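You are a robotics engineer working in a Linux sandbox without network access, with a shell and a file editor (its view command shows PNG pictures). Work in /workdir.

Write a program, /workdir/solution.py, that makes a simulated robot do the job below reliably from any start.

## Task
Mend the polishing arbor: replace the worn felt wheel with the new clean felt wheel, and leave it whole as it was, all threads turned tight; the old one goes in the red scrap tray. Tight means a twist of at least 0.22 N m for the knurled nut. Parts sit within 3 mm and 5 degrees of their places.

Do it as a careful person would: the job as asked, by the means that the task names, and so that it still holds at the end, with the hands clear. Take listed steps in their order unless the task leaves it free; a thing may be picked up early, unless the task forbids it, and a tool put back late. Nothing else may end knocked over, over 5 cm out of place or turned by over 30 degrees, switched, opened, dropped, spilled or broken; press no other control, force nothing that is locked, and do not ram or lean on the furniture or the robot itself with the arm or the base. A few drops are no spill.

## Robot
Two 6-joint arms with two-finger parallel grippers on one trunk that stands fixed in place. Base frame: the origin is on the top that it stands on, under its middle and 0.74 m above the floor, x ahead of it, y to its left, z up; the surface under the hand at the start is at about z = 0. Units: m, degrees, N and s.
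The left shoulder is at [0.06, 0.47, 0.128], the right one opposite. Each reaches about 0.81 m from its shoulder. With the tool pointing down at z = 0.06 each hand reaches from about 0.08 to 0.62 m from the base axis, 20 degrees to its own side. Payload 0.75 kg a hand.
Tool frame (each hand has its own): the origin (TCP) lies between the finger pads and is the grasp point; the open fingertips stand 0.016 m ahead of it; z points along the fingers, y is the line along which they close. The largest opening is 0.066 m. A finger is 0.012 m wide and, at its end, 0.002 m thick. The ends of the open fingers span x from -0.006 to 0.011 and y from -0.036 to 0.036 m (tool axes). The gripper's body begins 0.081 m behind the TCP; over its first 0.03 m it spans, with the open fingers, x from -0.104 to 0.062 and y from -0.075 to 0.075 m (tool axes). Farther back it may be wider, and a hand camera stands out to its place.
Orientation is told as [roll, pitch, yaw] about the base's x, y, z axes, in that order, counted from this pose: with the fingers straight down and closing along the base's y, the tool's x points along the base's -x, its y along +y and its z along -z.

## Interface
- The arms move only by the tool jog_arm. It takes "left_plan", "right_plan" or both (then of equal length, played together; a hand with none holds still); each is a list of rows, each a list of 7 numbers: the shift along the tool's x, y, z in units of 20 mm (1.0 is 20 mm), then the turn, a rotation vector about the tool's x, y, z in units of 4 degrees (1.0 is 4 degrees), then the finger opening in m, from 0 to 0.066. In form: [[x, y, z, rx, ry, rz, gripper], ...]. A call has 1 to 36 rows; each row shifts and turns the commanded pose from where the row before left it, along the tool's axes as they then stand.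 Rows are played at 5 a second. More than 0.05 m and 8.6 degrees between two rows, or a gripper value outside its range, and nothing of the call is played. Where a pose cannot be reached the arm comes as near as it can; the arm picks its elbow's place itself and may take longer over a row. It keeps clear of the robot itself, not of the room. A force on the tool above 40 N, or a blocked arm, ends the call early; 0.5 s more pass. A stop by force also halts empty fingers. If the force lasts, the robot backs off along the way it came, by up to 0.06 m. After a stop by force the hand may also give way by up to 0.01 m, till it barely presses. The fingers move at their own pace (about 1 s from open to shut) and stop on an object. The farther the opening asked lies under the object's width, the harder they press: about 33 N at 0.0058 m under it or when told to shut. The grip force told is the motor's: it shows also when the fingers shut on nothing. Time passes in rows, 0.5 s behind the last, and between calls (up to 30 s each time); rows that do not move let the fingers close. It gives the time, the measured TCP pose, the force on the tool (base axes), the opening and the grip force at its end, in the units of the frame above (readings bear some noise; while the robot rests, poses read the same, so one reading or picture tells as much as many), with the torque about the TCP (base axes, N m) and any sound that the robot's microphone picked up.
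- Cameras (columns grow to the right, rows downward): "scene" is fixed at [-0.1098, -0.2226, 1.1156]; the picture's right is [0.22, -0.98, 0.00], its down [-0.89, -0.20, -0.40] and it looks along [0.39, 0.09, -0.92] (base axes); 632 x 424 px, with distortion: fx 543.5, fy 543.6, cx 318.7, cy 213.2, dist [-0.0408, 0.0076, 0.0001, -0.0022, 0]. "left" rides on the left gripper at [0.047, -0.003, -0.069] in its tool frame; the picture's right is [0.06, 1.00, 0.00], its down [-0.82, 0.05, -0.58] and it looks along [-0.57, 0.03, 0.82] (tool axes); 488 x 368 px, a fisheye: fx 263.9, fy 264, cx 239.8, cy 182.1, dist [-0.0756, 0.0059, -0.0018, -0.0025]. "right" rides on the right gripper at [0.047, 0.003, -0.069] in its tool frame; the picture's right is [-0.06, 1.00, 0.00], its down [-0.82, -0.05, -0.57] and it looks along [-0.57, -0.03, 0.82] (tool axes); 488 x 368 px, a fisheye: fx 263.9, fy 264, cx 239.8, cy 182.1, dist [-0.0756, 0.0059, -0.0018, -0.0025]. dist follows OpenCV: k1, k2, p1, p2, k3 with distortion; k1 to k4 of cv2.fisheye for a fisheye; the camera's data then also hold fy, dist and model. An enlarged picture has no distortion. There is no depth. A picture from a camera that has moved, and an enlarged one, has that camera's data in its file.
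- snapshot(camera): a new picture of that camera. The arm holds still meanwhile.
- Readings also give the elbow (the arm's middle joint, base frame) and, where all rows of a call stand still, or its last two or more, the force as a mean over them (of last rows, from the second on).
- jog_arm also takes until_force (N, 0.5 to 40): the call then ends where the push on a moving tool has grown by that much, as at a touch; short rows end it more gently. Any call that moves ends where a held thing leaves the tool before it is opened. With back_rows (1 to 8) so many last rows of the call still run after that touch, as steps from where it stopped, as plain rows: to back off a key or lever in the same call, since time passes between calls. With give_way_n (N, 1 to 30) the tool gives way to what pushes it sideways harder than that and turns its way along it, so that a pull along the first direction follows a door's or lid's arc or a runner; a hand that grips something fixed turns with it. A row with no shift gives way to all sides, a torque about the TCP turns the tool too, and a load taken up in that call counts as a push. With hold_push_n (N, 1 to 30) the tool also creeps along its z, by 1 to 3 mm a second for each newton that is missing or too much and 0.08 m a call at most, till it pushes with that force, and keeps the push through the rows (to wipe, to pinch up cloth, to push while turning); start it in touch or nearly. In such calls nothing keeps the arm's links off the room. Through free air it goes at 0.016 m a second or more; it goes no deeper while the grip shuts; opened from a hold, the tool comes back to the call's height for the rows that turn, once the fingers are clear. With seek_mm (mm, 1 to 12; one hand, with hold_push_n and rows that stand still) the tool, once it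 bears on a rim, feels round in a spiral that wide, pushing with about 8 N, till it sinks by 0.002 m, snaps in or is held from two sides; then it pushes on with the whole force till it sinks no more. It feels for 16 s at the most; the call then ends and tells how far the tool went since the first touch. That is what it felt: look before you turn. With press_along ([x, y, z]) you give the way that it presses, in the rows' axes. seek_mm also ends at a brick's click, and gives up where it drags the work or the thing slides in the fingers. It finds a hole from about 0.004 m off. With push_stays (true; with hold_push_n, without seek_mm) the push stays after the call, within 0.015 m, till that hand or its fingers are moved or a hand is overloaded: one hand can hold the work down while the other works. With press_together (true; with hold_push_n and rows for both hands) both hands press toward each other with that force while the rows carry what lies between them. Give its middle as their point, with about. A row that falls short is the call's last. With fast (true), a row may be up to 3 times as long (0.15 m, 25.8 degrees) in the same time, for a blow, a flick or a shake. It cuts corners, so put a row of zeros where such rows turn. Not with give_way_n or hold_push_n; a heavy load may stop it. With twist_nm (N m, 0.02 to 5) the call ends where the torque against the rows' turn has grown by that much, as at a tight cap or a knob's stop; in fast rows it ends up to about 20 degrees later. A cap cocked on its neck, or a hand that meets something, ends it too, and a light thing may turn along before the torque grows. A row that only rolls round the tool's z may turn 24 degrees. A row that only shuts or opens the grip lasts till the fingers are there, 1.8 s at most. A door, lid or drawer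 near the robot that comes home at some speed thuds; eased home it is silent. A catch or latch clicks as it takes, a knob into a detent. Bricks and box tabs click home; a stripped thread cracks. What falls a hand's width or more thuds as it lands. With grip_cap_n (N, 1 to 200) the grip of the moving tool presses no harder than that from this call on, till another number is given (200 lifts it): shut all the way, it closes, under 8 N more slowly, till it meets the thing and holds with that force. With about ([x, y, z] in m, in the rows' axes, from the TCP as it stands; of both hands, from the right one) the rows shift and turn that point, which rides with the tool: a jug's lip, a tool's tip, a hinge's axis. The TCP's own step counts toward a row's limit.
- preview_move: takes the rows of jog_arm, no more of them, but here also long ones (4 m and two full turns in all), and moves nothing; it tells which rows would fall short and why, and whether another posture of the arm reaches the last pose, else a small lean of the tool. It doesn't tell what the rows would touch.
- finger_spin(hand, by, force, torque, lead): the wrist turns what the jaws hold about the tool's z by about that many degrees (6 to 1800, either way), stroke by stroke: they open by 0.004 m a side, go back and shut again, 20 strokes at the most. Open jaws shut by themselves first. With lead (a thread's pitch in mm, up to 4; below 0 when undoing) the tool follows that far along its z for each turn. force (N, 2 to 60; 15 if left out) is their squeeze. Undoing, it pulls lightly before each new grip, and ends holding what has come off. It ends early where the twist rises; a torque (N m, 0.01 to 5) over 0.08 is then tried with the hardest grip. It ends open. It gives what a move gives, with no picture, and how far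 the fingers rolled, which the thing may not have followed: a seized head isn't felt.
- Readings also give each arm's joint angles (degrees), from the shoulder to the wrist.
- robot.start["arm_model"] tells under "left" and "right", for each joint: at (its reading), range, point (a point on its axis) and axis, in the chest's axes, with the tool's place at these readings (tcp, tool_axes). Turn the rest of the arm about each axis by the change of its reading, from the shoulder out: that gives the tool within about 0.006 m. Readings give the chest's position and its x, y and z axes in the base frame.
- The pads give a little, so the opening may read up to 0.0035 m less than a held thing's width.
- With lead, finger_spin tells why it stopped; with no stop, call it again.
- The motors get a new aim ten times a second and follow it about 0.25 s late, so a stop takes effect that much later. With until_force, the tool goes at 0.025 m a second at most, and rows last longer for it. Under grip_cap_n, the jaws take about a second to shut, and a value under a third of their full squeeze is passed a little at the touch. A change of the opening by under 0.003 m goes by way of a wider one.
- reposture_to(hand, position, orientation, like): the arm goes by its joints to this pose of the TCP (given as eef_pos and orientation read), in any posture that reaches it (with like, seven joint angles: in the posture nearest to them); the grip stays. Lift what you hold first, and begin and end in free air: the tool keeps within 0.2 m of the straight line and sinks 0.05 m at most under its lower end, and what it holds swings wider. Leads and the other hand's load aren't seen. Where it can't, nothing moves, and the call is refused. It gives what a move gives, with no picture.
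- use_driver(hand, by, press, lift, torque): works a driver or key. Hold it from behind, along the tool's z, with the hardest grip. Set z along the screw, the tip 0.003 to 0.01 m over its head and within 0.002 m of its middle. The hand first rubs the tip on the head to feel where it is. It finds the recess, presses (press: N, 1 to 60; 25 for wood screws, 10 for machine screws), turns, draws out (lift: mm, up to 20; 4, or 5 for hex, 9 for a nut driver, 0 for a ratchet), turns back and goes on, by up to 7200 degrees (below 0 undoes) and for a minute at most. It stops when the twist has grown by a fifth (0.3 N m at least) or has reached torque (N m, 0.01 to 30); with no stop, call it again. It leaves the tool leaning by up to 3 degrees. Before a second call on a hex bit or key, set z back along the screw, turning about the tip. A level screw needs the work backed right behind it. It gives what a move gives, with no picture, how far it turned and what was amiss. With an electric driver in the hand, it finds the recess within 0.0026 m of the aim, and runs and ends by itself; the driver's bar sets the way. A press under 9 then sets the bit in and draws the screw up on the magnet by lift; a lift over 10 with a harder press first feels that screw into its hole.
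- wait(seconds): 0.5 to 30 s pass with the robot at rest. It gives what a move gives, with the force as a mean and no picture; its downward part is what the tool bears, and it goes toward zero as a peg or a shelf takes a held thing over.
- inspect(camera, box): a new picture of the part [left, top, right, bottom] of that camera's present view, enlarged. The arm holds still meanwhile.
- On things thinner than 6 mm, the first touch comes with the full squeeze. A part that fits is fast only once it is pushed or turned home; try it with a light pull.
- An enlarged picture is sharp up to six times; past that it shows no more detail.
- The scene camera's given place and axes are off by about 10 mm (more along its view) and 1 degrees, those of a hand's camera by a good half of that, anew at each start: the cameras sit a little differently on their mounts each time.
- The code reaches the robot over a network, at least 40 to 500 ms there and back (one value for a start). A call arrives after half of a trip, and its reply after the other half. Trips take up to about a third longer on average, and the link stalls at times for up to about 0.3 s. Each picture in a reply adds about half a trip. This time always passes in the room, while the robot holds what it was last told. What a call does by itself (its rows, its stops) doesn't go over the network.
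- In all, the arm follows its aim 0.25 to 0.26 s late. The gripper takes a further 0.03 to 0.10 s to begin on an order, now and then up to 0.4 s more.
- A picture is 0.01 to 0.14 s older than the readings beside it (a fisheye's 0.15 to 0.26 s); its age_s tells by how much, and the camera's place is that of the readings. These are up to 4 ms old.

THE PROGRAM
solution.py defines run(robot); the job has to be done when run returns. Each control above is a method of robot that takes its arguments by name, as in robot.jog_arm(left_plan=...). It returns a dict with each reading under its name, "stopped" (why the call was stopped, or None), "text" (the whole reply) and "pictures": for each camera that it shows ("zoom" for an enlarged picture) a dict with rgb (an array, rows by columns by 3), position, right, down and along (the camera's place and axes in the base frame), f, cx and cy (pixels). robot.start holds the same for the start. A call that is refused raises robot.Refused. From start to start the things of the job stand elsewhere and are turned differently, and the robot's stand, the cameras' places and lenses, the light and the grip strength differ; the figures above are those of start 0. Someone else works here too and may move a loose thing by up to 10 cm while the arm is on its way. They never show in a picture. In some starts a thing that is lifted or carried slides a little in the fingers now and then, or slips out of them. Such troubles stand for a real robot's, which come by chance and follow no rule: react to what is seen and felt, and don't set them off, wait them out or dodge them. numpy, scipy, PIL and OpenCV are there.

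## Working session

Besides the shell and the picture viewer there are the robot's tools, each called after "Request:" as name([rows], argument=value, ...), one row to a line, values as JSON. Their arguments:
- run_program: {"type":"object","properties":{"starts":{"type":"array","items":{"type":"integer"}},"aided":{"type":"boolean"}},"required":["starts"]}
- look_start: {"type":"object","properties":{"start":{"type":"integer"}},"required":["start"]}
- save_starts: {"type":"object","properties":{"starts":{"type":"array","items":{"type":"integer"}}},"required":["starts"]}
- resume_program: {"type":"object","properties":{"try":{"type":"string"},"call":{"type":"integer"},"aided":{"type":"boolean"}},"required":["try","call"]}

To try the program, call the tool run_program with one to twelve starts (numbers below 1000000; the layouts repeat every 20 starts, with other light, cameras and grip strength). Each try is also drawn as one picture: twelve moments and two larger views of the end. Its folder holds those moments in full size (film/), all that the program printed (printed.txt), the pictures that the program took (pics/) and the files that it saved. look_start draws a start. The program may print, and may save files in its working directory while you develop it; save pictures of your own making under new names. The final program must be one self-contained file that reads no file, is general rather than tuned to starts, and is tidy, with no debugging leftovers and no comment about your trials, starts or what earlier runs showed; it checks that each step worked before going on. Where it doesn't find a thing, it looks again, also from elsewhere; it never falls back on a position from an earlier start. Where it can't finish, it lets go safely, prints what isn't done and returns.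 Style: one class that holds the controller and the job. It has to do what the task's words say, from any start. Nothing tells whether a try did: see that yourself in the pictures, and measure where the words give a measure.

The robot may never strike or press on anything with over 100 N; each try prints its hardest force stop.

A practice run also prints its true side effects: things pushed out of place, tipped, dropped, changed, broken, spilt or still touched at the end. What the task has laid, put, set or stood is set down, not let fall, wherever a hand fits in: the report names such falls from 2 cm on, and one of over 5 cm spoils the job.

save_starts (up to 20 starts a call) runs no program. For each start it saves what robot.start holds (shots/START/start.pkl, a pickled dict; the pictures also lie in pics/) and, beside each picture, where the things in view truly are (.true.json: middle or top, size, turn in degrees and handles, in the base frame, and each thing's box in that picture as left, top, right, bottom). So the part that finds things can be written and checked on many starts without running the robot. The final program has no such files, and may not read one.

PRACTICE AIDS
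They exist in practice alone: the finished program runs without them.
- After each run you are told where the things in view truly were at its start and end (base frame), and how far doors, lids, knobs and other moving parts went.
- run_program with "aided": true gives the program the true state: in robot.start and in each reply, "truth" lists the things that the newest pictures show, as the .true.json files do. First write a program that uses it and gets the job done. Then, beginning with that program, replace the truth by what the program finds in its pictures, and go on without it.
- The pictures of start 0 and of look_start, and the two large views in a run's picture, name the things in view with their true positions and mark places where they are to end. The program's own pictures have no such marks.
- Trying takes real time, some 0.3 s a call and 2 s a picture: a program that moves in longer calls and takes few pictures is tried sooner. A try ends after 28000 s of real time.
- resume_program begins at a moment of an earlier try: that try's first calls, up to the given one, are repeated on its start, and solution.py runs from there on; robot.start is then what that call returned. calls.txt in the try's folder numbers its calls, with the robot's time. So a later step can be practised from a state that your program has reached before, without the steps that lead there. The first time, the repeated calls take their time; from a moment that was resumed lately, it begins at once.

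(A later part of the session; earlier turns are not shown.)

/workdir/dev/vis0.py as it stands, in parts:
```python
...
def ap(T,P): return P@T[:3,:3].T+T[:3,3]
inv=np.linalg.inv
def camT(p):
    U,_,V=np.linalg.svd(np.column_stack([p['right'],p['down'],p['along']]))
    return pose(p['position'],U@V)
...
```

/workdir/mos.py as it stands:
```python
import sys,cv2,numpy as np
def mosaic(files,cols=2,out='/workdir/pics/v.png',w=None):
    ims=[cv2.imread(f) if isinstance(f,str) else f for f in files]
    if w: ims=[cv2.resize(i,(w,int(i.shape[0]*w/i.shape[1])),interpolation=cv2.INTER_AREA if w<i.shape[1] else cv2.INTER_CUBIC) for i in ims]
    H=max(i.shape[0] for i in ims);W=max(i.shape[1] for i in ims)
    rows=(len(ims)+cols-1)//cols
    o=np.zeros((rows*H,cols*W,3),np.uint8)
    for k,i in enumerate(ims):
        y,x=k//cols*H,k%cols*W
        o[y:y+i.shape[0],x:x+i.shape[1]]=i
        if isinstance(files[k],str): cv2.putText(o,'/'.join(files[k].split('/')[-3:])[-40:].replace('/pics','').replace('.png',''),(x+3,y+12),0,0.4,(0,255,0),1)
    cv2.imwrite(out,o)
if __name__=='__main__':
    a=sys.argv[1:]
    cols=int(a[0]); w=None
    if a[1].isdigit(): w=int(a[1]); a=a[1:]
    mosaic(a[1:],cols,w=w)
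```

```bash
cd /workdir/dev; cat > col.py <<'E'
from vis0 import *
import json
def pr(p,P):
    Pc=ap(inv(camT(p)),np.array(P,float));K=np.array([[p['f'],0,p['cx']],[0,p['fy'],p['cy']],[0,0,1]])
    return cv2.projectPoints(Pc,np.zeros(3),np.zeros(3),K,p['dist'])[0][:,0]
out=[]
for i in range(20):
    s=pickle.load(open(f'../shots/{i}/start.pkl','rb'))
    row=[]
    for c in('scene','left','right'):
        im=cv2.GaussianBlur(s['pictures'][c]['rgb'].astype(np.float32),(0,0),1)
        R,G,B=im.transpose(2,0,1);S=im.sum(2)+30
        blue=(B-np.maximum(R,G))/S>0.12
        teal=((G-R)/S>0.05)&((B-G)/S<0.06)
        red=(R-np.maximum(G,B))/S>0.25
        wood=((R-B)/S>0.09)&~red&((R-G)/S>0.02)&(S>150)
        med=np.median(im[wood],0)
        paper=(abs(R-B)/S<0.085)&(B>med[2]*1.35)
        o=np.zeros(im.shape,np.uint8)+40
        o[wood]=(40,90,130);o[paper]=(255,255,255);o[red]=(0,0,255);o[teal]=(160,200,0);o[blue]=(255,60,0)
        f=lambda m: np.median(im[m],0).astype(int) if m.sum()>30 else None
        if c!='right':print(i,c,'wood',med.astype(int),'blue',f(blue),'teal',f(teal),'red',f(red),'paper',f(paper))
        if c=='scene': out.append(o)
import sys;sys.path.append('..');from mos import mosaic
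mosaic(out,5,w=380)
E
python3 col.py
```

```text
0 scene wood [166 134  94] blue [ 54  84 144] teal [53 77 78] red [162  54  47] paper [171 165 158]
0 left wood [139 119  90] blue [39 55 95] teal [46 64 70] red [129  43  41] paper [172 174 172]
1 scene wood [139 110  78] blue [ 36  56 106] teal [42 55 59] red [140  39  34] paper [158 150 148]
1 left wood [145 110  75] blue [ 46  70 121] teal [46 63 62] red [143  42  36] paper [182 165 151]
2 scene wood [136 110  81] blue [ 41  60 112] teal [40 61 65] red [137  45  42] paper [146 143 142]
2 left wood [131 107  79] blue [ 40  59 110] teal [42 62 66] red [127  39  36] paper [156 153 153]
3 scene wood [145 116  84] blue [ 43  61 106] teal [44 65 69] red [135  44  40] paper [168 160 160]
3 left wood [161 135  99] blue [ 49  81 147] teal [54 78 81] red [162  54  48] paper [190 188 186]
4 scene wood [140 108  72] blue [ 47  73 121] teal [45 68 67] red [144  46  37] paper [140 130 118]
4 left wood [157 123  84] blue [ 53  78 132] teal [51 66 64] red [160  49  41] paper [200 187 168]
5 scene wood [156 127  91] blue [ 47  72 128] teal [50 74 78] red [157  53  48] paper [163 159 154]
5 left wood [137 112  80] blue [ 47  76 134] teal [46 61 62] red [142  47  43] paper [176 174 168]
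6 scene wood [140 113  82] blue [ 46  64 110] teal [43 62 63] red [145  47  43] paper [154 151 148]
6 left wood [126  98  72] blue [ 37  55 102] teal [38 51 53] red [124  36  33] paper [154 145 139]
7 scene wood [139 104  69] blue [ 38  57 103] teal [42 60 58] red [144  41  33] paper [155 142 132]
7 left wood [144 111  76] blue [38 51 85] teal [45 62 60] red [136  41  34] paper [163 152 142]
8 scene wood [154 127  94] blue [ 49  67 116] teal [50 72 77] red [158  53  50] paper [163 159 161]
8 left wood [156 124  89] blue [ 46  63 112] teal [49 69 71] red [157  48  42] paper [186 174 163]
9 scene wood [147 119  90] blue [ 45  68 127] teal [44 66 72] red [141  47  45] paper [161 157 160]
9 left wood [164 134 103] blue [ 55  80 147] teal [52 72 78] red [171  57  54] paper [200 195 197]
10 scene wood [182 145 104] blue [ 61  96 160] teal [59 82 83] red [182  61  55] paper [195 185 178]
10 left wood [162 131  95] blue [ 53  75 134] teal [56 76 79] red [170  54  50] paper [208 200 194]
11 scene wood [120  99  72] blue [ 35  53 100] teal [35 55 59] red [123  42  39] paper [133 133 133]
11 left wood [143 111  77] blue [23 35 61] teal [43 58 57] red [150  47  40] paper [169 158 148]
12 scene wood [129 109  82] blue [ 42  66 125] teal [39 60 65] red [136  46  44] paper [142 142 145]
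12 left wood [124  99  73] blue [ 39  60 112] teal [38 52 55] red [128  39  36] paper [160 153 146]
13 scene wood [145 118  85] blue [ 47  75 134] teal [44 65 67] red [139  46  41] paper [165 163 158]
13 left wood [117  96  70] blue [ 37  56 104] teal [35 50 53] red [112  34  31] paper [150 148 141]
14 scene wood [152 128  93] blue [ 45  63 102] teal [49 69 71] red [155  54  50] paper [167 166 160]
14 left wood [127 100  71] blue [ 38  59 106] teal [40 57 59] red [125  36  32] paper [160 151 144]
15 scene wood [131 106  79] blue [ 41  65 120] teal [39 59 62] red [130  42  39] paper [133 132 134]
15 left wood [129 106  78] blue [35 48 80] teal [39 53 56] red [136  45  42] paper [161 158 154]
16 scene wood [141 114  79] blue [43 58 90] teal [45 65 64] red [146  50  43] paper [165 157 143]
16 left wood [147 115  77] blue [ 44  71 120] teal [49 68 64] red [141  43  35] paper [170 160 144]
17 scene wood [133 106  78] blue [ 43  65 121] teal [42 62 65] red [140  46  42] paper [154 148 148]
17 left wood [128 113  88] blue [26 43 76] teal [41 62 69] red [126  44  43] paper [151 160 168]
18 scene wood [138 113  82] blue [ 44  76 134] teal [37 58 60] red [136  42  37] paper [136 136 135]
18 left wood [111  87  60] blue [29 40 66] teal [33 45 45] red [112  33  28] paper [145 138 127]
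19 scene wood [140 114  82] blue [ 41  68 123] teal [43 64 68] red [138  44  40] paper [137 136 132]
19 left wood [122 100  72] blue [26 36 63] teal [40 54 56] red [132  44  41] paper [145 143 139]
```

View /workdir/pics/v.png

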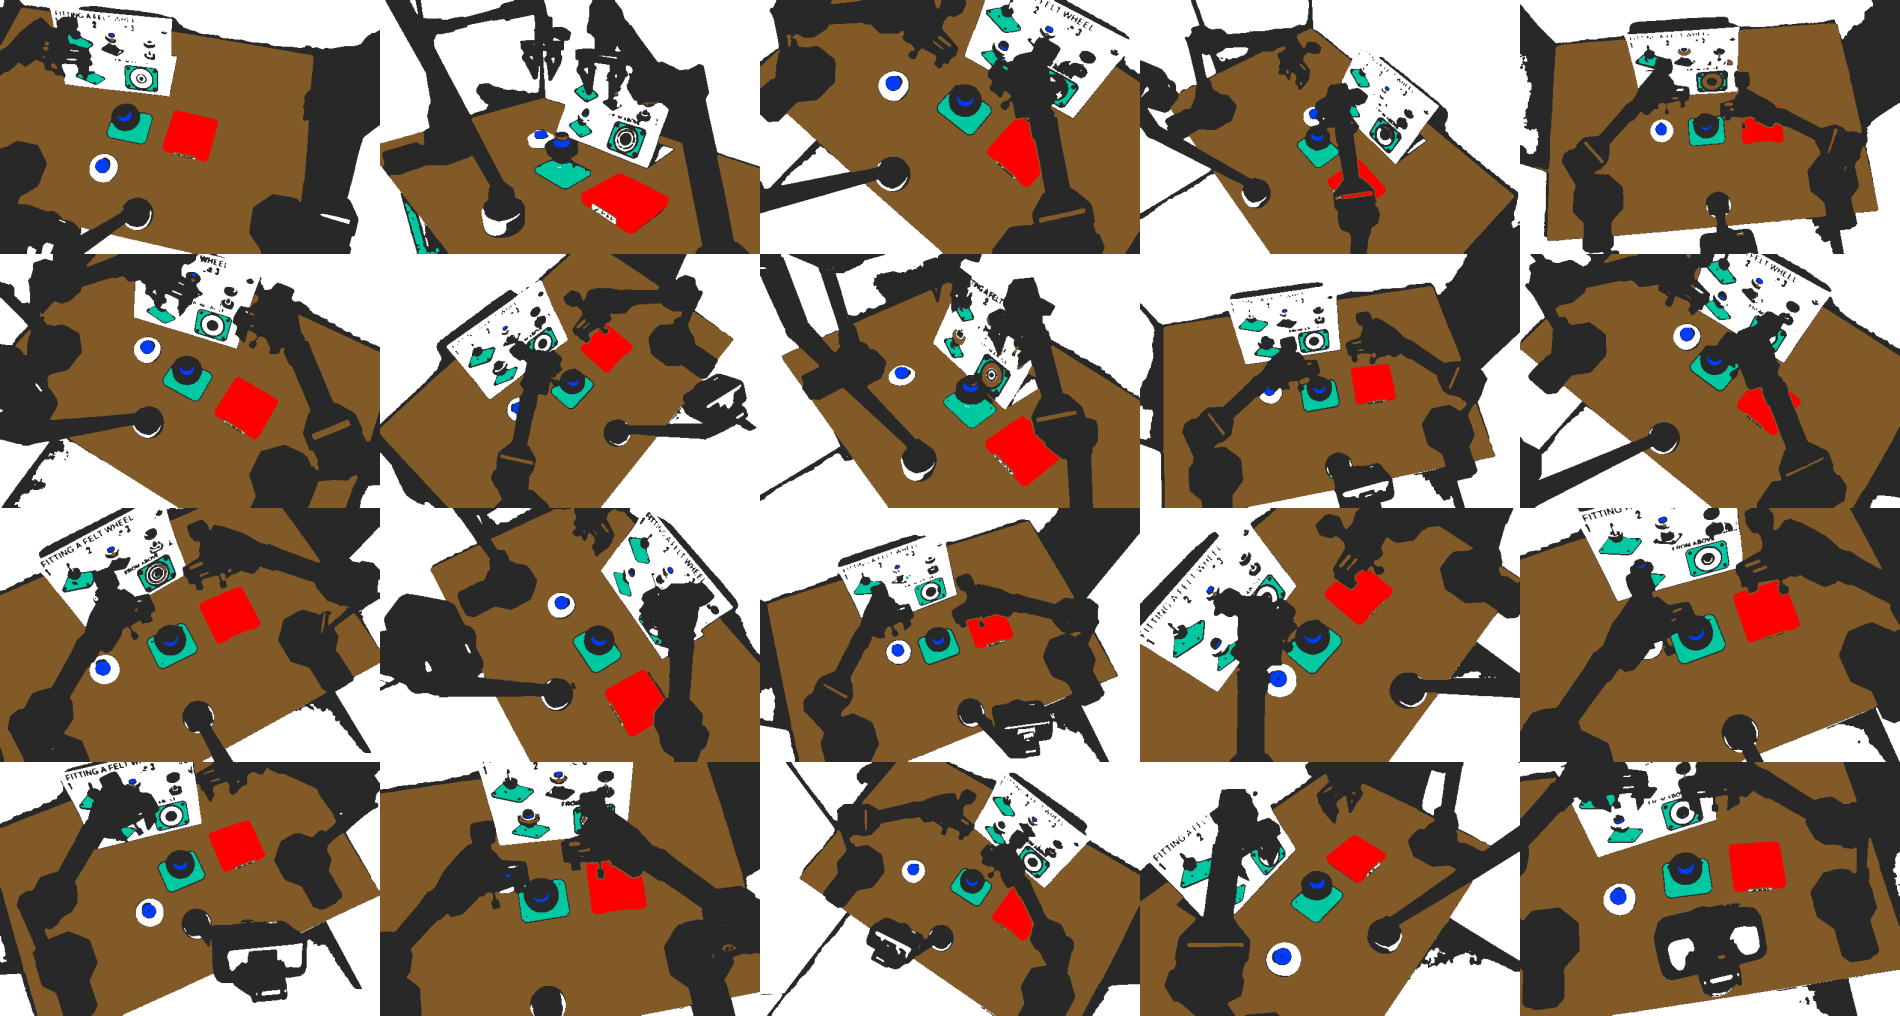

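```bash
cd /workdir/dev; cat > p1_head.py <<'E'
"""Replace the felt wheel of a polishing arbor.

The arms' readings are only a rough guide, so every fine move is steered by fitting the
parts' outlines to a hand camera's picture.  Lengths are in metres, angles in radians.
"""
from collections import namedtuple
from types import SimpleNamespace

import cv2
import numpy as np
from scipy.spatial.transform import Rotation

inv, norm, rad = np.linalg.inv, np.linalg.norm, np.radians

# The robot
HANDS = ("left", "right")
JOINTS = [0, 1, 3, 4, 5, 6]
DOWN = np.diag([-1.0, 1.0, -1.0])
UP = np.array([0.0, 0.0, 1.0])
OPEN = 0.066
TIP = 0.016
# A finger's outline as the hand camera sees it; y counts from the finger's inner face.
FINGER = np.array([[13.9, 13.2, -10], [8.8, 1.5, 16], [8.8, -0.1, 16],
                   [-1.2, -0.1, 16], [-10.7, 2.5, -10]]) / 1000

# The parts
FLANGE_TOP, WHEEL_HEIGHT, FELT_HEIGHT, NUT_HEIGHT = 0.073, 0.044, 0.029, 0.017
NUT_SEAT = FLANGE_TOP + WHEEL_HEIGHT
STUD_TOP = 0.128
WHEEL_RADIUS, HUB_RADIUS, NUT_RADIUS, PIN_OFFSET = 0.05, 0.024, 0.021, 0.0165
PITCH_MM = 1.75


class Trouble(Exception):
    """A step did not work and cannot be put right."""


# ---------------------------------------------------------------- poses

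def pose(position=(0, 0, 0), axes=np.eye(3)):
    T = np.eye(4)
    T[:3, :3], T[:3, 3] = axes, position
    return T


def turn(vector):
    return Rotation.from_rotvec(vector).as_matrix()


def turn_vector(axes):
    return Rotation.from_matrix(axes).as_rotvec()


def yawed(angle):
    return turn(UP * angle)


def apply(T, points):
    return np.asarray(points) @ T[:3, :3].T + T[:3, 3]


def raised(T, height):
    return pose(UP * height) @ T


def difference(A, B):
    """The shift and turn, in base axes, that take pose B to pose A."""
    return np.r_[A[:3, 3] - B[:3, 3], turn_vector(A[:3, :3] @ B[:3, :3].T)]


def nudged(T, change):
    return pose(T[:3, 3] + change[:3], turn(change[3:]) @ T[:3, :3])


def wrap(angle, period=2 * np.pi):
    return (angle + period / 2) % period - period / 2


def yaw_of(axes):
    """The share of a rotation that is about the vertical."""
    q = Rotation.from_matrix(axes).as_quat()
    return wrap(2 * np.arctan2(q[2], q[3]))


def tilt_of(T):
    return np.arccos(np.clip(T[2, 2], -1, 1))


def levelled(T):
    return pose(T[:3, 3], yawed(yaw_of(T[:3, :3])))


def tool_axes(yaw, lean=0.0):
    """Fingers down, then leant about their closing line so that the wrist falls back."""
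    return yawed(yaw) @ turn([0, -lean, 0]) @ DOWN


# ---------------------------------------------------------------- shapes

# A convex outline.  tint: how the colour changes from outside to inside (None: anyhow);
# solid: it hides the outlines listed after it.
Outline = namedtuple("Outline", "name points tint solid weight", defaults=(None, False, 1.0))
DARKER, BRIGHTER, BLUER = (-0.6, -0.6, -0.6), (0, 0, 1), (-1, 0, 1)


def rings(*profile, centre=(0, 0), count=60):
    angle = np.linspace(0, 2 * np.pi, count, endpoint=False)
    return np.vstack([np.c_[centre[0] + r * np.cos(angle), centre[1] + r * np.sin(angle),
                            np.full(count, z)] for r, z in profile])


def slab(x, y, corner, *heights):
    return np.array([[sx * a, sy * b, z] for z in heights for sx in (1, -1) for sy in (1, -1)
                     for a, b in ((x, y - corner), (x - corner, y))])


def placed(shape, T):
    return [part._replace(points=apply(T, part.points)) for part in shape]


def points_of(shape):
    return np.vstack([part.points for part in shape])


NUT = [Outline("hole", rings((0.00635, NUT_HEIGHT)), DARKER),
       Outline("rim", rings((0.0208, NUT_HEIGHT))),
       Outline("nut", rings((NUT_RADIUS, 0.004), (NUT_RADIUS, NUT_HEIGHT)), None, True, 0.0)]
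HUB_HOLES = [Outline("bore", rings((0.0083, WHEEL_HEIGHT)), DARKER)] + [
    Outline("pin hole", rings((0.0036, WHEEL_HEIGHT), centre=(x, 0), count=24), DARKER)
    for x in (PIN_OFFSET, -PIN_OFFSET)]
HUB = Outline("hub", rings((0.0239, FELT_HEIGHT), (0.0239, WHEEL_HEIGHT)), BLUER, True)
FELT = Outline("felt", rings((0.0466, 0), (WHEEL_RADIUS, 0.0034), (WHEEL_RADIUS, 0.0256),
                             (0.0466, FELT_HEIGHT)), None, True)
WORN_WHEEL = [HUB, FELT]
CLEAN_WHEEL = [HUB, FELT._replace(tint=BRIGHTER)]
PLATE = [Outline("screw", rings((0.0059, 0.012), (0.0059, 0.0159), centre=(x, y), count=24),
                 (0, -1, -1)) for x in (0.043, -0.043) for y in (0.058, -0.058)] + [
    Outline("plate", np.vstack([slab(0.0599, 0.0748, 0.012, 0, 0.011),
                                slab(0.0589, 0.0738, 0.012, 0.012)]), (-1, 1, 0))]
ON_FLANGE, ON_HUB = pose(UP * FLANGE_TOP), pose(UP * NUT_SEAT)


# ---------------------------------------------------------------- pictures

def project(view, points):
    p = apply(inv(view.camera), points)
    return p[:, :2] / np.maximum(p[:, 2:], 0.005) * view.f + view.centre


def on_plane(view, pixel, height):
    ray = view.camera[:3, :3] @ np.r_[(np.asarray(pixel) - view.centre) / view.f, 1]
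    return view.camera[:3, 3] + ray * (height - view.camera[2, 3]) / min(ray[2], -1e-3)


def cover(view, bodies, margin=0):
    """The mask of the pixels that these convex bodies cover."""
    mask = np.zeros(view.image.shape[:2], np.uint8)
    for points in bodies:
        hull = cv2.convexHull(np.clip(project(view, points), -9999, 9999).round().astype(np.int32))
        cv2.fillConvexPoly(mask, hull, 1)
        if margin:
            cv2.polylines(mask, [hull], True, 1, 2 * margin)
    return mask > 0


def colours(image):
    """Masks of the colours that tell the things apart."""
    r, g, b = cv2.GaussianBlur(image, (0, 0), 0.7).transpose(2, 0, 1)
    total = r + g + b + 30
    red = (r - np.maximum(g, b)) / total > 0.25
    wood = ((r - b) / total > 0.1) & ((r - g) / total > 0.03) & (total > 130) & ~red
    plain = (abs(r - b) / total < 0.09) & (abs(r - g) / total < 0.04)
    return dict(red=red, wood=wood, blue=(b - np.maximum(r, g)) / total > 0.12,
                teal=((g - r) / total > 0.05) & ((b - g) / total < 0.06),
                pale=plain & (b > 112), dark=plain & (b <= 112), grey=plain)


def blobs(mask, least=12):
    """The middles of a mask's patches, the largest first."""
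    _, _, stats, middles = cv2.connectedComponentsWithStats(mask.astype(np.uint8))
    area = stats[1:, cv2.CC_STAT_AREA]
    return [middles[i + 1] for i in np.argsort(-area)[:12] if area[i] >= least]


def trace(view, part, T):
    """Evenly spread points on a part's outline, with its outward normals in the picture."""
    pixels = project(view, apply(T, part.points))
    if part.name == "finger":
        a, b = np.arange(len(pixels) - 1), np.arange(1, len(pixels))
    else:
        a = cv2.convexHull(pixels.astype(np.float32), returnPoints=False)[:, 0]
        b = np.roll(a, -1)
    along = pixels[b] - pixels[a]
    length = norm(along, axis=1) + 1e-9
    ends = np.r_[0, np.cumsum(length)]
    count = int(np.clip(ends[-1] / 4, 16, 240))
    s = (np.arange(count) + 0.5) * ends[-1] / count
    k = np.searchsorted(ends, s) - 1
    share = ((s - ends[k]) / length[k])[:, None]
    return (part.points[a[k]] * (1 - share) + part.points[b[k]] * share,
            along[k, ::-1] * [1, -1] / length[k, None], ends[-1])


def find_edges(view, pixels, normals, tint, reach):
    """How far along each normal the best edge lies, and how strong it is."""
    s = np.arange(-reach - 1, reach + 1.01, 0.5)
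    grid = (pixels[:, None] + normals[:, None] * s[None, :, None]).astype(np.float32)
    values = cv2.remap(view.image, grid[..., 0], grid[..., 1], cv2.INTER_LINEAR,
                       borderMode=cv2.BORDER_REPLICATE)
    step = values[:, :-2] - values[:, 2:]
    step = norm(step, axis=2) if tint is None else step @ np.array(tint, float)
    s = s[1:-1]
    k = np.argmax((step * np.exp(-0.5 * (s / reach) ** 2))[:, 1:-1], axis=1) + 1
    before, peak, after = (step[np.arange(len(k)), k + i] for i in (-1, 0, 1))
    fine = np.clip((before - after) / np.minimum(before - 2 * peak + after, -1e-6), -2, 2) / 4
    return s[k] + fine, np.where((peak >= before) & (peak >= after), peak, 0)


def match(view, shape, T, reach, hidden):
    """Pair the visible outline points of a shape at pose T with edges in the picture."""
    hidden, size = hidden.copy(), np.array(view.image.shape[1::-1])
    found = []
    for part in shape:
        if part.weight:
            points, normals, length = trace(view, part, T)
            pixels = project(view, apply(T, points))
            column, row = np.clip(pixels, 0, size - 1).astype(int).T
            seen = ((pixels > 3) & (pixels < size - 4)).all(axis=1) & ~hidden[row, column]
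            offset, strength = find_edges(view, pixels, normals, part.tint,
                                          min(reach, max(2, length / 12)))
            found.append([x[seen] for x in (
                points, normals, pixels + normals * offset[:, None],
                part.weight * (strength > 3), np.full(len(seen), part.name))])
        if part.solid:
            hidden |= cover(view, [apply(T, part.points)], 2)
    return [np.concatenate(x) for x in zip(*found)]


def fit(view, shape, guess, reach=16, slack=(0.02, 0.1, 0.1), hidden=None):
    """Fit a shape's outlines to a picture, starting from a guess at its pose.

    slack: how far the guess may be off in place, tilt and yaw.  Returns the pose, the share
    of the visible outline that lies on edges, and how many points of each part do so.
    """
    hidden = view.hidden if hidden is None else hidden
    middle = pose(UP * points_of(shape)[:, 2].max())
    prior = 1 / np.array([slack[0]] * 3 + [slack[1]] * 2 + [slack[2]]) ** 2
    T = guess
    for reach in np.r_[reach, np.geomspace(reach, 2.5, 6), 2.5]:
        points, normals, edges, weights, names = match(view, shape, T, reach, hidden)
        for _ in range(4):
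            world = apply(T, points)
            p = apply(inv(view.camera), world)
            miss = ((project(view, world) - edges) * normals).sum(axis=1)
            slope = np.c_[normals, -(normals * p[:, :2]).sum(axis=1) / p[:, 2]]
            slope = slope * view.f / p[:, 2:] @ view.camera[:3, :3].T
            J = np.c_[slope, np.cross(world - (T @ middle)[:3, 3], slope)]
            w = weights / (1 + (miss / (reach / 5)) ** 2) / max(1, reach / 5) ** 2
            change = np.linalg.solve(
                J.T @ (J * w[:, None]) + np.diag(prior),
                J.T @ (w * miss) + prior * difference(T @ middle, guess @ middle))
            T = nudged(T @ middle, -change) @ inv(middle)
    good = (abs(miss) < 1) & (weights > 0)
    return SimpleNamespace(pose=T, score=good.sum() / max(len(good), 30),
                           hits={part.name: int(good[names == part.name].sum()) for part in shape})


E
cat > p2_ctrl.py <<'E'
class ArborJob:
    """Drives both arms and carries out the repair."""

    def __init__(self, robot):
        self.robot = robot
        self.now = robot.start
        self.lenses = {name: {k: v for k, v in picture.items() if k != "rgb"}
                       | {"size": picture["rgb"].shape[1::-1]}
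                       for name, picture in robot.start["pictures"].items()}
        self.gains = {name: np.ones(3, np.float32) for name in self.lenses}
        self.arms = {}
        for hand in HANDS:
            model = robot.start["arm_model"][hand]
            chest = np.array(robot.start["chest position"])
            self.arms[hand] = SimpleNamespace(
                zero=rad(model["at"])[JOINTS], limits=rad(model["range"])[JOINTS],
                points=np.array(model["point"])[JOINTS] + chest,
                axes=np.array(model["axis"])[JOINTS],
                tool=pose(model["tcp"] + chest,
                          Rotation.from_matrix(np.transpose(model["tool_axes"])).as_matrix()),
                mount=inv(self.reading(hand)) @ self.camera_pose(self.lenses[hand]),
                command=self.reading(hand), opening=OPEN,
                sag=np.zeros(6),      # by how much each joint's command has to lead it at rest
                error=np.zeros(6))    # from the tool's pose as read to its pose as seen

    # ------------------------------------------------------------ readings and the arm's model

    def reading(self, hand):
        angles = Rotation.from_euler("xyz", self.now[hand + "_orientation"], degrees=True)
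        return pose(self.now[hand + "_eef_pos"], angles.as_matrix() @ DOWN)

    def tool(self, hand):
        """The tool's pose, corrected by what the hand's camera last saw."""
        return nudged(self.reading(hand), self.arms[hand].error)

    def joints(self, hand):
        return rad(self.now[hand + "_joint angles"])[JOINTS]

    def gap(self, hand):
        return self.now[hand + "_finger_gap"]

    def bearing(self, hand, position):
        """The direction and the level distance from the hand's shoulder."""
        x, y = (position - self.arms[hand].points[1])[:2]
        return np.arctan2(y, x), np.hypot(x, y)

    def forward(self, hand, joints):
        """The tool's pose and Jacobian at these joint angles."""
        arm, T, axes, points = self.arms[hand], np.eye(4), [], []
        for axis, point, angle in zip(arm.axes, arm.points, joints - arm.zero):
            axes.append(T[:3, :3] @ axis)
            points.append(apply(T, point))
            R = cv2.Rodrigues(axis * angle)[0]
            T = T @ pose(point - R @ point, R)
        T = T @ arm.tool
        return T, np.c_[np.cross(axes, T[:3, 3] - points), axes].T

    def inverse(self, hand, goal, joints):
        """Joint angles for a pose, found from nearby ones, and the Jacobian there."""
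        for _ in range(20):
            T, J = self.forward(hand, joints)
            step = np.linalg.solve(J.T @ J + 1e-6 * np.eye(6), J.T @ difference(goal, T))
            joints = joints + step / max(1, norm(step) / 0.3)
            if norm(step) < 1e-4:
                break
        return joints, J

    def friction(self, hand):
        """How far each joint's command must lead it, beyond its sag, before it moves."""
        reach = self.bearing(hand, self.reading(hand)[:3, 3])[1]
        return rad([0.1, 1.4 * reach, 0.22, 0.15, 0.12, 0.15])

    # ------------------------------------------------------------ motion

    def path(self, hand, start, goal, count):
        """Poses on a straight line, eased at the ends, turning the way the wrist can."""
        ends = []
        for T in (start, goal):
            axes = T[:3, :3] @ DOWN
            heading = self.bearing(hand, T[:3, 3])[0]
            yaw = heading + wrap(yaw_of(axes) - heading)
            ends.append(np.r_[T[:3, 3], yaw, turn_vector(yawed(-yaw) @ axes)])
        span = ends[1] - ends[0]
        count = int(max(count, np.ceil(1.4 * norm(span[3:]) / rad(7.5))))
        t = np.arange(1, count + 1) / count
        between = ends[0] + np.outer(t - 0.4 * np.sin(2 * np.pi * t) / (2 * np.pi), span)
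        return [pose(x[:3], yawed(x[3]) @ turn(x[4:]) @ DOWN) for x in between]

    def play(self, hand, commands, **options):
        """Send commanded poses as rows.  Returns why the arm stopped early, if it did."""
        arm = self.arms[hand]
        for first in range(0, len(commands), 36):
            rows = []
            for T in commands[first:first + 36]:
                step = inv(arm.command) @ T
                rows.append([*map(float, step[:3, 3] / 0.02),
                             *map(float, turn_vector(step[:3, :3]) / rad(4)), arm.opening])
                arm.command = T
            self.now = self.robot.jog_arm(**{hand + "_plan": rows}, **options)
            if self.now["stopped"]:
                self.resync(hand)
                return self.now["stopped"]
        return None

    def resync(self, hand):
        """Take up the command again after the robot has moved the hand by itself."""
        J = self.forward(hand, self.joints(hand))[1]
        self.arms[hand].command = nudged(self.reading(hand), J @ self.arms[hand].sag)

    def move(self, hand, goal, speed=0.12, free=True, **options):
        """Go straight to a pose, each joint's command leading it by its sag and friction."""
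        arm, start = self.arms[hand], self.reading(hand)
        goal = nudged(goal, -arm.error)
        joints = self.inverse(hand, start, self.joints(hand))[0]
        band, commands = self.friction(hand), []
        path = self.path(hand, start, goal, max(1, np.ceil(5 * norm(difference(goal, start)[:3]) / speed)))
        for T in path:
            ahead, J = self.inverse(hand, T, joints)
            side = np.clip((ahead - joints) * len(path) / rad(0.08), -1, 1)
            commands.append(nudged(T, J @ (arm.sag + side * band)))
            joints = ahead
        stopped = self.play(hand, commands + commands[-1:] * (len(path) > 3), **options)
        if free and not stopped:
            short = np.linalg.solve(J.T @ J + 1e-4 * np.eye(6), J.T @ difference(goal, self.reading(hand)))
            arm.sag += 0.6 * np.clip(short, -0.03, 0.03)
        return stopped

    def settle(self, hand, goal, within=0.0005, speed=0.06, tries=8):
        """Move, and correct until the readings are at the pose."""
        for _ in range(tries):
            stopped = self.move(hand, goal, speed)
            miss = difference(goal, self.tool(hand))
            if stopped or (norm(miss[:2]) < within and abs(miss[2]) < 2 * within
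                           and norm(miss[3:]) < 20 * within):
                return stopped
        return None

    def grip(self, hand, opening, **options):
        self.arms[hand].opening = float(opening)
        self.play(hand, [self.arms[hand].command] * 3, **options)
        return self.gap(hand)

    # ------------------------------------------------------------ cameras

    @staticmethod
    def camera_pose(lens):
        axes = np.column_stack([lens["right"], lens["down"], lens["along"]])
        return pose(lens["position"], Rotation.from_matrix(axes).as_matrix())

    def fingers(self, hand, length=1.0):
        """Both fingers' outlines in the tool's frame."""
        outline = FINGER.copy()
        outline[[0, 4]] += (FINGER[[0, 4]] - FINGER[[1, 3]]) * (length - 1)
        outline[:, 1] += self.gap(hand) / 2
        return [outline[::-1], outline * [1, -1, 1]]

    def look(self, name, points=None):
        """An undistorted picture, enlarged to hold the given points."""
        lens = self.lenses[name]
        camera = self.tool(name) @ self.arms[name].mount if name in HANDS else self.camera_pose(lens)
        size = np.array(lens["size"])
        box = np.array([0, 0, *size]) if name == "scene" else np.r_[0.14, 0, 0.86, 0.75] * [*size, *size]
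        if points is not None:
            p = apply(inv(camera), points)
            off_axis = norm(p[:, :2], axis=1) + 1e-9
            angle = np.arctan2(off_axis, p[:, 2])
            radius = (angle * (1 + lens["dist"][0] * angle ** 2) if lens["model"] == "fisheye"
                      else np.tan(np.minimum(angle, 1.2)))
            pixels = p[:, :2] * (lens["f"] * radius / off_axis)[:, None] + [lens["cx"], lens["cy"]]
            low = np.clip(pixels.min(axis=0) - 10, box[:2], box[2:] - 60)
            box = np.r_[low, np.clip(pixels.max(axis=0) + 10, low + 60, box[2:])]
        picture = self.robot.inspect(camera=name, box=[int(x) for x in box])["pictures"]["zoom"]
        image = cv2.GaussianBlur(picture["rgb"].astype(np.float32), (0, 0), 0.8)
        wood = colours(image * self.gains[name])["wood"]
        if wood.mean() > 0.15:
            self.gains[name] = (WOOD / np.median(image[wood], axis=0)).astype(np.float32)
        view = SimpleNamespace(name=name, image=image * self.gains[name], camera=camera,
                               f=picture["f"], centre=np.array([picture["cx"], picture["cy"]]))
        view.colours = colours(view.image)
        view.hidden = cover(view, [apply(self.tool(name), finger) for finger in self.fingers(name, 2.6)]
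                            if name in HANDS else [], 4)
        return view

    def calibrate(self, hand):
        """Find how the camera really sits on the hand, from the open fingers in its picture."""
        arm, tool = self.arms[hand], self.tool(hand)
        shape = [Outline("finger", points, (-0.6, -0.6, -0.3)) for points in self.fingers(hand)]
        view = self.look(hand, apply(tool, np.vstack(self.fingers(hand, 1.3) + [[0.02, 0, TIP]])))
        nothing = np.zeros_like(view.hidden)
        best = max((fit(view, shape, tool @ pose(shift), 30, (0.01, 0.01, 0.01), nothing)
                    for shift in [(0, 0, 0), (0.006, 0, 0), (-0.006, 0, 0), (0, 0.006, 0), (0, -0.006, 0)]),
                   key=lambda result: result.score)
        if best.score > 0.7:
            arm.mount = inv(best.pose) @ view.camera
        return best.score > 0.7

    def anchor(self, hand, seen, known):
        """Correct the hand's pose so that a thing seen by its camera is where it is known to be."""
        self.arms[hand].error = difference(known @ inv(seen) @ self.tool(hand), self.reading(hand))

E
sed -i 's/^PITCH_MM = 1.75/PITCH_MM = 1.75\nWOOD = np.array([140.0, 113.0, 81.0])  # the bench, by which pictures are colour-balanced/' p1_head.py
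cat > dbg.py <<'E'

import pickle, os
np.set_printoptions(precision=4,suppress=True,linewidth=170)
_fit=fit; _N=[0]; _LAST={}
def draw(view,shape,T,col=(0,255,0)):
    if not hasattr(view,'dbg'): view.dbg=np.ascontiguousarray(np.clip(view.image,0,255).astype(np.uint8)[...,::-1])
    for part in shape:
        if part.weight:
            for u in project(view,apply(T,trace(view,part,T)[0]))[::2]:
                if 0<=u[0]<view.dbg.shape[1]-1 and 0<=u[1]<view.dbg.shape[0]-1: view.dbg[int(u[1]+.5),int(u[0]+.5)]=col
    cv2.imwrite(f'v{view.n:03d}_{view.name}.png',view.dbg)
def fit(view,shape,guess,*a,**k):
    r=_fit(view,shape,guess,*a,**k)
    draw(view,shape,r.pose,(0,255,0) if r.score>.6 else (0,0,255))
    print(f'   fit v{view.n}',f'{r.score:.2f}',r.hits,'moved',fmt(difference(r.pose,guess)))
    return r
def fmt(d): return 'mm %5.1f %5.1f %5.1f deg %5.1f %5.1f %5.1f'%(*(d[:3]*1e3),*np.degrees(d[3:]))
class Spy:
    def __init__(s,r): s._r=r; s.start=r.start; s.Refused=r.Refused; s.n=0; s.job=None
    def __getattr__(s,k):
        f=getattr(s._r,k)
        def g(**a):
            r=f(**a); s.n+=1
            if k!='inspect':
                h=a.get('hand') or ('left' if 'left_plan' in a else 'right')
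                o={x:y for x,y in a.items() if 'plan' not in x and x!='hand'}
                extra=[l for l in r['text'].split('\n') if not l.startswith(('time','left_','right_','chest','left joints','right joints','truth'))]
                if h+'_eef_pos' in r: print(f"#{s.n} {r['time']:.0f}s {k[:6]} {h[0]} {len(a.get(h+'_plan',[]))}",o or '',np.array(r[h+'_eef_pos'])*1e3,r[h+'_orientation'],'F',r[h+'_contact_force'],'M',r[h+'_wrist_torque'][2],'g',r[h+'_finger_gap'],r[h+'_grip_force'],' | '.join(extra))
            return r
        return g
class Dev(ArborJob):
    def __init__(s,robot,state=None):
        spy=Spy(robot)
        if state:
            d=pickle.load(open(state,'rb')); spy.n=d.pop('_n'); s.__dict__.update(d); s.robot=spy
        else: super().__init__(spy)
    def save(s,tag):
        d={k:v for k,v in s.__dict__.items() if k!='robot'}; d['now']={k:v for k,v in s.now.items() if k!='pictures'}; d['_n']=s.robot.n
        pickle.dump(d,open(f'state_{tag}.pkl','wb')); print('== saved',tag,'at call',s.robot.n)
    def look(s,name,*a,**k):
        v=super().look(name,*a,**k); v.n=s.robot.n
        d=dict(v.__dict__); d['image']=v.image.astype(np.float16); d.pop('colours')
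        if name in HANDS: d['tool']=s.tool(name); d['gap']=s.gap(name)
        pickle.dump(d,open(f'v{v.n:03d}.pkl','wb')); draw(v,[],None)
        return v
E
cat > e4.py <<'E'
def run(robot):
    j=Dev(robot)
    A=pose([0.255,0.07,0])
    j.move('right',pose([0.25,-0.35,0.28],tool_axes(0)))
    h='left'
    yaw=j.bearing(h,A[:3,3])[0]
    j.move(h,pose([0.255,0.07,0.21],tool_axes(yaw)))
    print(j.calibrate(h),j.arms[h].mount)
    print(j.calibrate('right'),j.arms['right'].mount)
    shape=placed(NUT,ON_HUB)+placed(WORN_WHEEL,ON_FLANGE)+PLATE
    for k,z in enumerate((0.2,0.165,0.165,0.137,0.137)):
        v=j.look(h,apply(A,points_of(shape)))
        r=fit(v,shape,A,40 if k==0 else 12)
        r2=fit(v,NUT,r.pose@ON_HUB,6)
        j.anchor(h,r.pose,A); print('err',fmt(j.arms[h].error))
        G=pose([0.255,0.07,z],tool_axes(yaw))
        j.settle(h,G); print('miss',fmt(difference(G,j.tool(h))),'sag',np.degrees(j.arms[h].sag))
    j.save('a')
    j.grip(h,0.0)
    v=j.look(h,apply(A,points_of(shape)));r=fit(v,shape,A,12)
    for k in range(3):
        j.now=j.robot.finger_spin(hand=h,by=-720,force=30,lead=-1.75)
        j.resync(h)
        v=j.look(h,apply(A,points_of(shape)));r=fit(v,shape[2:],A,12);r2=fit(v,NUT,r.pose@ON_HUB,16)
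        j.save('b%d'%k)
        if j.gap(h)<0.044: break
E
cat p1_head.py p2_ctrl.py dbg.py e4.py > ../solution.py
```

```text
(no output)
```

Request:
run_program(starts=[1], aided=true)

```text
start 1: the program ran to its end; ended at 35 s after 26 calls; force stops 2, the hardest at 43 N; side effects: none; picture: runs/008_start1/film.png
truly, at the start (base frame, m): clean felt wheel middle [0.343, 0.282, 0.022], turned 26.0 degrees; knurled nut middle [0.255, 0.07, 0.126], turned -90.0 degrees; worn felt wheel middle [0.255, 0.07, 0.095], turned -90.0 degrees; felt scrap top [0.26, -0.16, 0.004], turned -93.0 degrees; red scrap tray middle [0.26, -0.16, 0.015], turned -93.0 degrees; leaflet middle [0.549, 0.107, 0.133], turned -89.0 degrees
truly, at the end (base frame, m): clean felt wheel middle [0.343, 0.282, 0.022], turned 26.0 degrees; knurled nut middle [0.255, 0.07, 0.126], turned -90.0 degrees; worn felt wheel middle [0.255, 0.07, 0.095], turned -90.0 degrees; felt scrap top [0.26, -0.16, 0.004], turned -93.0 degrees; red scrap tray middle [0.26, -0.16, 0.015], turned -93.0 degrees; leaflet middle [0.549, 0.107, 0.133], turned -89.0 degrees
0.0  -0.1  -0.6 deg  -0.1   0.1  -0.0 sag [-0.1918 -0.4862  0.0195  0.4054 -0.1009 -0.3263]
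   fit v17 0.07 {'hole': 1, 'rim': 8, 'nut': 0, 'hub': 1, 'felt': 27, 'screw': 8, 'plate': 1} moved mm   3.3   0.2  -1.0 deg   0.4  -1.0   0.9
   fit v17 0.12 {'hole': 6, 'rim': 15, 'nut': 0} moved mm  -4.7   1.4   7.6 deg  -2.4   3.9  -0.1
err mm  14.3   9.2  13.2 deg  -7.9   9.8 -11.6
#18 24s jog_ar l 3  [241.5  60.8 145.3] [12.4, -0.4, -51.8] F [-2.7, 0.3, 30.4] M 0.33 g 0.066 0.3 
#19 26s jog_ar l 2  [241.5  60.6 145.3] [12.4, -0.5, -51.6] F [-1.2, 3.3, 0.0] M -0.03 g 0.066 0.0 stops so far: 1, the hardest at 42 N | stopped in row 2 (left hand): the force on the tool passed its limit at 42 N (the readings are from after the stop); the commanded pose is now the measured one
miss mm  -0.8   0.2 -21.5 deg   1.7   0.8  -1.1 sag [-0.2716  0.5451  0.6039  0.7071 -0.8755 -0.5877]
   fit v20 0.06 {'hole': 3, 'rim': 8, 'nut': 0, 'hub': 1, 'felt': 17, 'screw': 4, 'plate': 2} moved mm   1.5  -0.4  -0.8 deg  -0.2   0.0   2.1
   fit v20 0.08 {'hole': 3, 'rim': 10, 'nut': 0} moved mm  -3.3   0.3   4.9 deg  -3.4   4.7   0.1
err mm  12.7   9.0  13.9 deg  -7.5   9.9 -13.7
#21 28s jog_ar l 2  [242.5  60.4 145.4] [12.4, -1.5, -49.9] F [-4.2, 0.7, 33.4] M 0.32 g 0.066 0.4 stops so far: 1, the hardest at 42 N
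#22 29s jog_ar l 2  [242.5  60.3 145.4] [12.3, -1.5, -50.0] F [-0.9, 4.9, -0.4] M -0.09 g 0.066 0.1 stops so far: 2, the hardest at 43 N | stopped in row 2 (left hand): the force on the tool passed its limit at 43 N (the readings are from after the stop); the commanded pose is now the measured one
miss mm  -0.2   0.7 -22.3 deg   2.1   0.9  -0.7 sag [-0.492   1.5764  1.0736  1.1904 -1.4694 -0.9811]
== saved a at call 22
#23 32s jog_ar l 3  [242.5  60.3 149.5] [12.5, -1.9, -50.2] F [-0.2, 0.2, 2.3] M 0.04 g 0.0 25.1 stops so far: 2, the hardest at 43 N
   fit v24 0.08 {'hole': 2, 'rim': 7, 'nut': 0, 'hub': 2, 'felt': 22, 'screw': 5, 'plate': 2} moved mm  -1.0   0.7   1.2 deg   0.4   0.8  -1.4
#25 35s finger l 0 {'by': -720, 'force': 30, 'lead': -1.75} [242.5  60.5 149. ] [12.5, -1.8, -50.2] F [0.3, 0.3, 2.5] M 0.0 g 0.0 25.7 stops so far: 2, the hardest at 43 N | fingers rolled: 0.0 | strokes: 0 | stopped: the jaws are shut, and hold nothing
   fit v26 0.06 {'nut': 0, 'hub': 1, 'felt': 22, 'screw': 5, 'plate': 0} moved mm  -1.3   0.6   1.5 deg  -0.1   1.0  -0.4
   fit v26 0.10 {'hole': 5, 'rim': 5, 'nut': 0} moved mm   2.8  -1.3 -11.1 deg   1.9  -0.0  -0.1
== saved b0 at call 26
```

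```bash
cd /workdir; d=$(ls -d runs/* | tail -1); echo $d; cat $d/printed.txt | head -60; python3 mos.py 4 $d/v*.png
```

```text
runs/008_start1
#1 4s jog_ar r 14  [ 248.5 -351.5  281.8] [0.7, -0.4, 0.1] F [4.2, 3.2, 2.4] M -0.03 g 0.0659 0.0 
#2 7s jog_ar l 13  [254.4  71.4 207.8] [0.3, 0.4, -64.0] F [-4.2, 8.7, -2.7] M 0.0 g 0.066 0.1 
   fit v3 0.92 {'finger': 78} moved mm   1.1  -4.5  -9.9 deg   0.3   0.3  -0.3
   fit v3 0.87 {'finger': 74} moved mm   3.7  -9.9 -10.0 deg   0.3   0.3  -0.3
   fit v3 0.89 {'finger': 76} moved mm  -1.6   0.9  -9.9 deg   0.3   0.3  -0.3
   fit v3 0.91 {'finger': 77} moved mm  -4.3  -7.2 -10.0 deg   0.3   0.3  -0.3
   fit v3 0.88 {'finger': 75} moved mm   6.5  -1.9  -9.9 deg   0.3   0.3  -0.3
True [[ 0.0653 -0.8133 -0.5781  0.0521]
 [ 0.9979  0.0518  0.0398 -0.002 ]
 [-0.0024 -0.5795  0.815  -0.0771]
 [ 0.      0.      0.      1.    ]]
   fit v4 0.88 {'finger': 91} moved mm  -2.3  -2.4   2.8 deg  -0.0   0.5   0.5
   fit v4 0.88 {'finger': 91} moved mm   3.7  -2.4   2.8 deg  -0.0   0.5   0.5
   fit v4 0.87 {'finger': 90} moved mm  -8.3  -2.4   2.8 deg  -0.1   0.5   0.5
   fit v4 0.85 {'finger': 89} moved mm  -2.3  -8.4   2.7 deg  -0.1   0.5   0.5
   fit v4 0.83 {'finger': 86} moved mm  -2.3   3.6   2.9 deg  -0.1   0.5   0.5
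True [[-0.0678 -0.8117 -0.5802  0.0453]
 [ 0.9977 -0.0558 -0.0386  0.0053]
 [-0.0011 -0.5815  0.8136 -0.0652]
 [ 0.      0.      0.      1.    ]]
   fit v5 0.08 {'hole': 2, 'rim': 7, 'nut': 0, 'hub': 1, 'felt': 28, 'screw': 5, 'plate': 4} moved mm  25.8  19.9 -11.0 deg   7.0 -12.1  17.6
   fit v5 0.10 {'hole': 2, 'rim': 11, 'nut': 0} moved mm   0.7  -0.5  -2.6 deg   1.1   0.2  -0.8
err mm  19.9   8.3  12.3 deg  -7.0  12.1 -17.6
#6 12s jog_ar l 6  [236.   60.4 186.5] [14.0, -1.2, -46.7] F [-2.4, 9.2, -3.7] M -0.04 g 0.066 0.0 
#7 13s jog_ar l 1  [234.8  61.8 186.7] [14.1, -0.8, -46.3] F [1.8, -8.4, 0.8] M 0.03 g 0.066 0.0 
miss mm   0.3  -0.1   1.0 deg  -0.5  -0.0  -0.1 sag [-0.0901 -0.3639  0.0336  0.2461 -0.1867 -0.0292]
   fit v8 0.07 {'hole': 7, 'rim': 9, 'nut': 0, 'hub': 2, 'felt': 17, 'screw': 6, 'plate': 4} moved mm  -3.8   0.3   1.4 deg  -0.2   1.6  -1.7
   fit v8 0.08 {'hole': 6, 'rim': 6, 'nut': 0} moved mm  -1.1   0.6   1.0 deg  -0.3   3.4  -0.5
err mm  18.0   7.3  11.0 deg  -6.7  10.4 -16.0
#9 15s jog_ar l 3  [236.9  61.7 156. ] [12.2, -0.4, -47.9] F [-0.2, -0.2, 3.3] M 0.03 g 0.066 0.1 
#10 16s jog_ar l 1  [237.7  61.8 155.6] [12.5, -0.5, -47.9] F [0.1, -3.0, 1.5] M 0.02 g 0.066 0.0 
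#11 17s jog_ar l 1  [236.9  63.  151.7] [12.4, -0.2, -48.0] F [3.1, -10.5, 1.1] M 0.02 g 0.066 0.1 
#12 18s jog_ar l 1  [236.6  63.1 152.5] [12.4, -0.2, -48.0] F [-0.5, 1.9, -3.9] M -0.03 g 0.066 0.1 
#13 19s jog_ar l 1  [236.8  63.1 152.9] [12.4, -0.2, -48.0] F [0.6, 0.9, -1.5] M -0.05 g 0.066 0.1 
#14 20s jog_ar l 1  [236.9  62.7 153.4] [12.4, -0.3, -47.9] F [-1.3, 5.9, -3.4] M -0.05 g 0.066 0.1 
miss mm   0.1  -0.0   0.6 deg  -0.0   0.0  -0.1 sag [-0.1654 -0.4666 -0.0651  0.3401  0.018  -0.2883]
   fit v15 0.06 {'hole': 4, 'rim': 5, 'nut': 0, 'hub': 1, 'felt': 17, 'screw': 7, 'plate': 3} moved mm  -0.4   0.2  -1.2 deg   0.4   1.2  -5.5
   fit v15 0.06 {'hole': 3, 'rim': 6, 'nut': 0} moved mm   2.1  -1.2  -5.7 deg   1.0  -0.6  -0.6
err mm  14.8   8.2  12.2 deg  -7.4   8.8 -10.7
#16 22s jog_ar l 2  [240.2  61.9 153.4] [11.5, 1.8, -53.1] F [-3.3, 8.9, -2.7] M -0.03 g 0.066 0.1 
miss mm  -0.0  -0.1  -0.6 deg  -0.1   0.1  -0.0 sag [-0.1918 -0.4862  0.0195  0.4054 -0.1009 -0.3263]
   fit v17 0.07 {'hole': 1, 'rim': 8, 'nut': 0, 'hub': 1, 'felt': 27, 'screw': 8, 'plate': 1} moved mm   3.3   0.2  -1.0 deg   0.4  -1.0   0.9
   fit v17 0.12 {'hole': 6, 'rim': 15, 'nut': 0} moved mm  -4.7   1.4   7.6 deg  -2.4   3.9  -0.1
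err mm  14.3   9.2  13.2 deg  -7.9   9.8 -11.6
#18 24s jog_ar l 3  [241.5  60.8 145.3] [12.4, -0.4, -51.8] F [-2.7, 0.3, 30.4] M 0.33 g 0.066 0.3 
#19 26s jog_ar l 2  [241.5  60.6 145.3] [12.4, -0.5, -51.6] F [-1.2, 3.3, 0.0] M -0.03 g 0.066 0.0 stops so far: 1, the hardest at 42 N | stopped in row 2 (left hand): the force on the tool passed its limit at 42 N (the readings are from after the stop); the commanded pose is now the measured one
miss mm  -0.8   0.2 -21.5 deg   1.7   0.8  -1.1 sag [-0.2716  0.5451  0.6039  0.7071 -0.8755 -0.5877]
   fit v20 0.06 {'hole': 3, 'rim': 8, 'nut': 0, 'hub': 1, 'felt': 17, 'screw': 4, 'plate': 2} moved mm   1.5  -0.4  -0.8 deg  -0.2   0.0   2.1
   fit v20 0.08 {'hole': 3, 'rim': 10, 'nut': 0} moved mm  -3.3   0.3   4.9 deg  -3.4   4.7   0.1
err mm  12.7   9.0  13.9 deg  -7.5   9.9 -13.7
#21 28s jog_ar l 2  [242.5  60.4 145.4] [12.4, -1.5, -49.9] F [-4.2, 0.7, 33.4] M 0.32 g 0.066 0.4 stops so far: 1, the hardest at 42 N
#22 29s jog_ar l 2  [242.5  60.3 145.4] [12.3, -1.5, -50.0] F [-0.9, 4.9, -0.4] M -0.09 g 0.066 0.1 stops so far: 2, the hardest at 43 N | stopped in row 2 (left hand): the force on the tool passed its limit at 43 N (the readings are from after the stop); the commanded pose is now the measured one
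miss mm  -0.2   0.7 -22.3 deg   2.1   0.9  -0.7 sag [-0.492   1.5764  1.0736  1.1904 -1.4694 -0.9811]
== saved a at call 22
#23 32s jog_ar l 3  [242.5  60.3 149.5] [12.5, -1.9, -50.2] F [-0.2, 0.2, 2.3] M 0.04 g 0.0 25.1 stops so far: 2, the hardest at 43 N
   fit v24 0.08 {'hole': 2, 'rim': 7, 'nut': 0, 'hub': 2, 'felt': 22, 'screw': 5, 'plate': 2} moved mm  -1.0   0.7   1.2 deg   0.4   0.8  -1.4
#25 35s finger l 0 {'by': -720, 'force': 30, 'lead': -1.75} [242.5  60.5 149. ] [12.5, -1.8, -50.2] F [0.3, 0.3, 2.5] M 0.0 g 0.0 25.7 stops so far: 2, the hardest at 43 N | fingers rolled: 0.0 | strokes: 0 | stopped: the jaws are shut, and hold nothing
   fit v26 0.06 {'nut': 0, 'hub': 1, 'felt': 22, 'screw': 5, 'plate': 0} moved mm  -1.3   0.6   1.5 deg  -0.1   1.0  -0.4
   fit v26 0.10 {'hole': 5, 'rim': 5, 'nut': 0} moved mm   2.8  -1.3 -11.1 deg   1.9  -0.0  -0.1
== saved b0 at call 26
```

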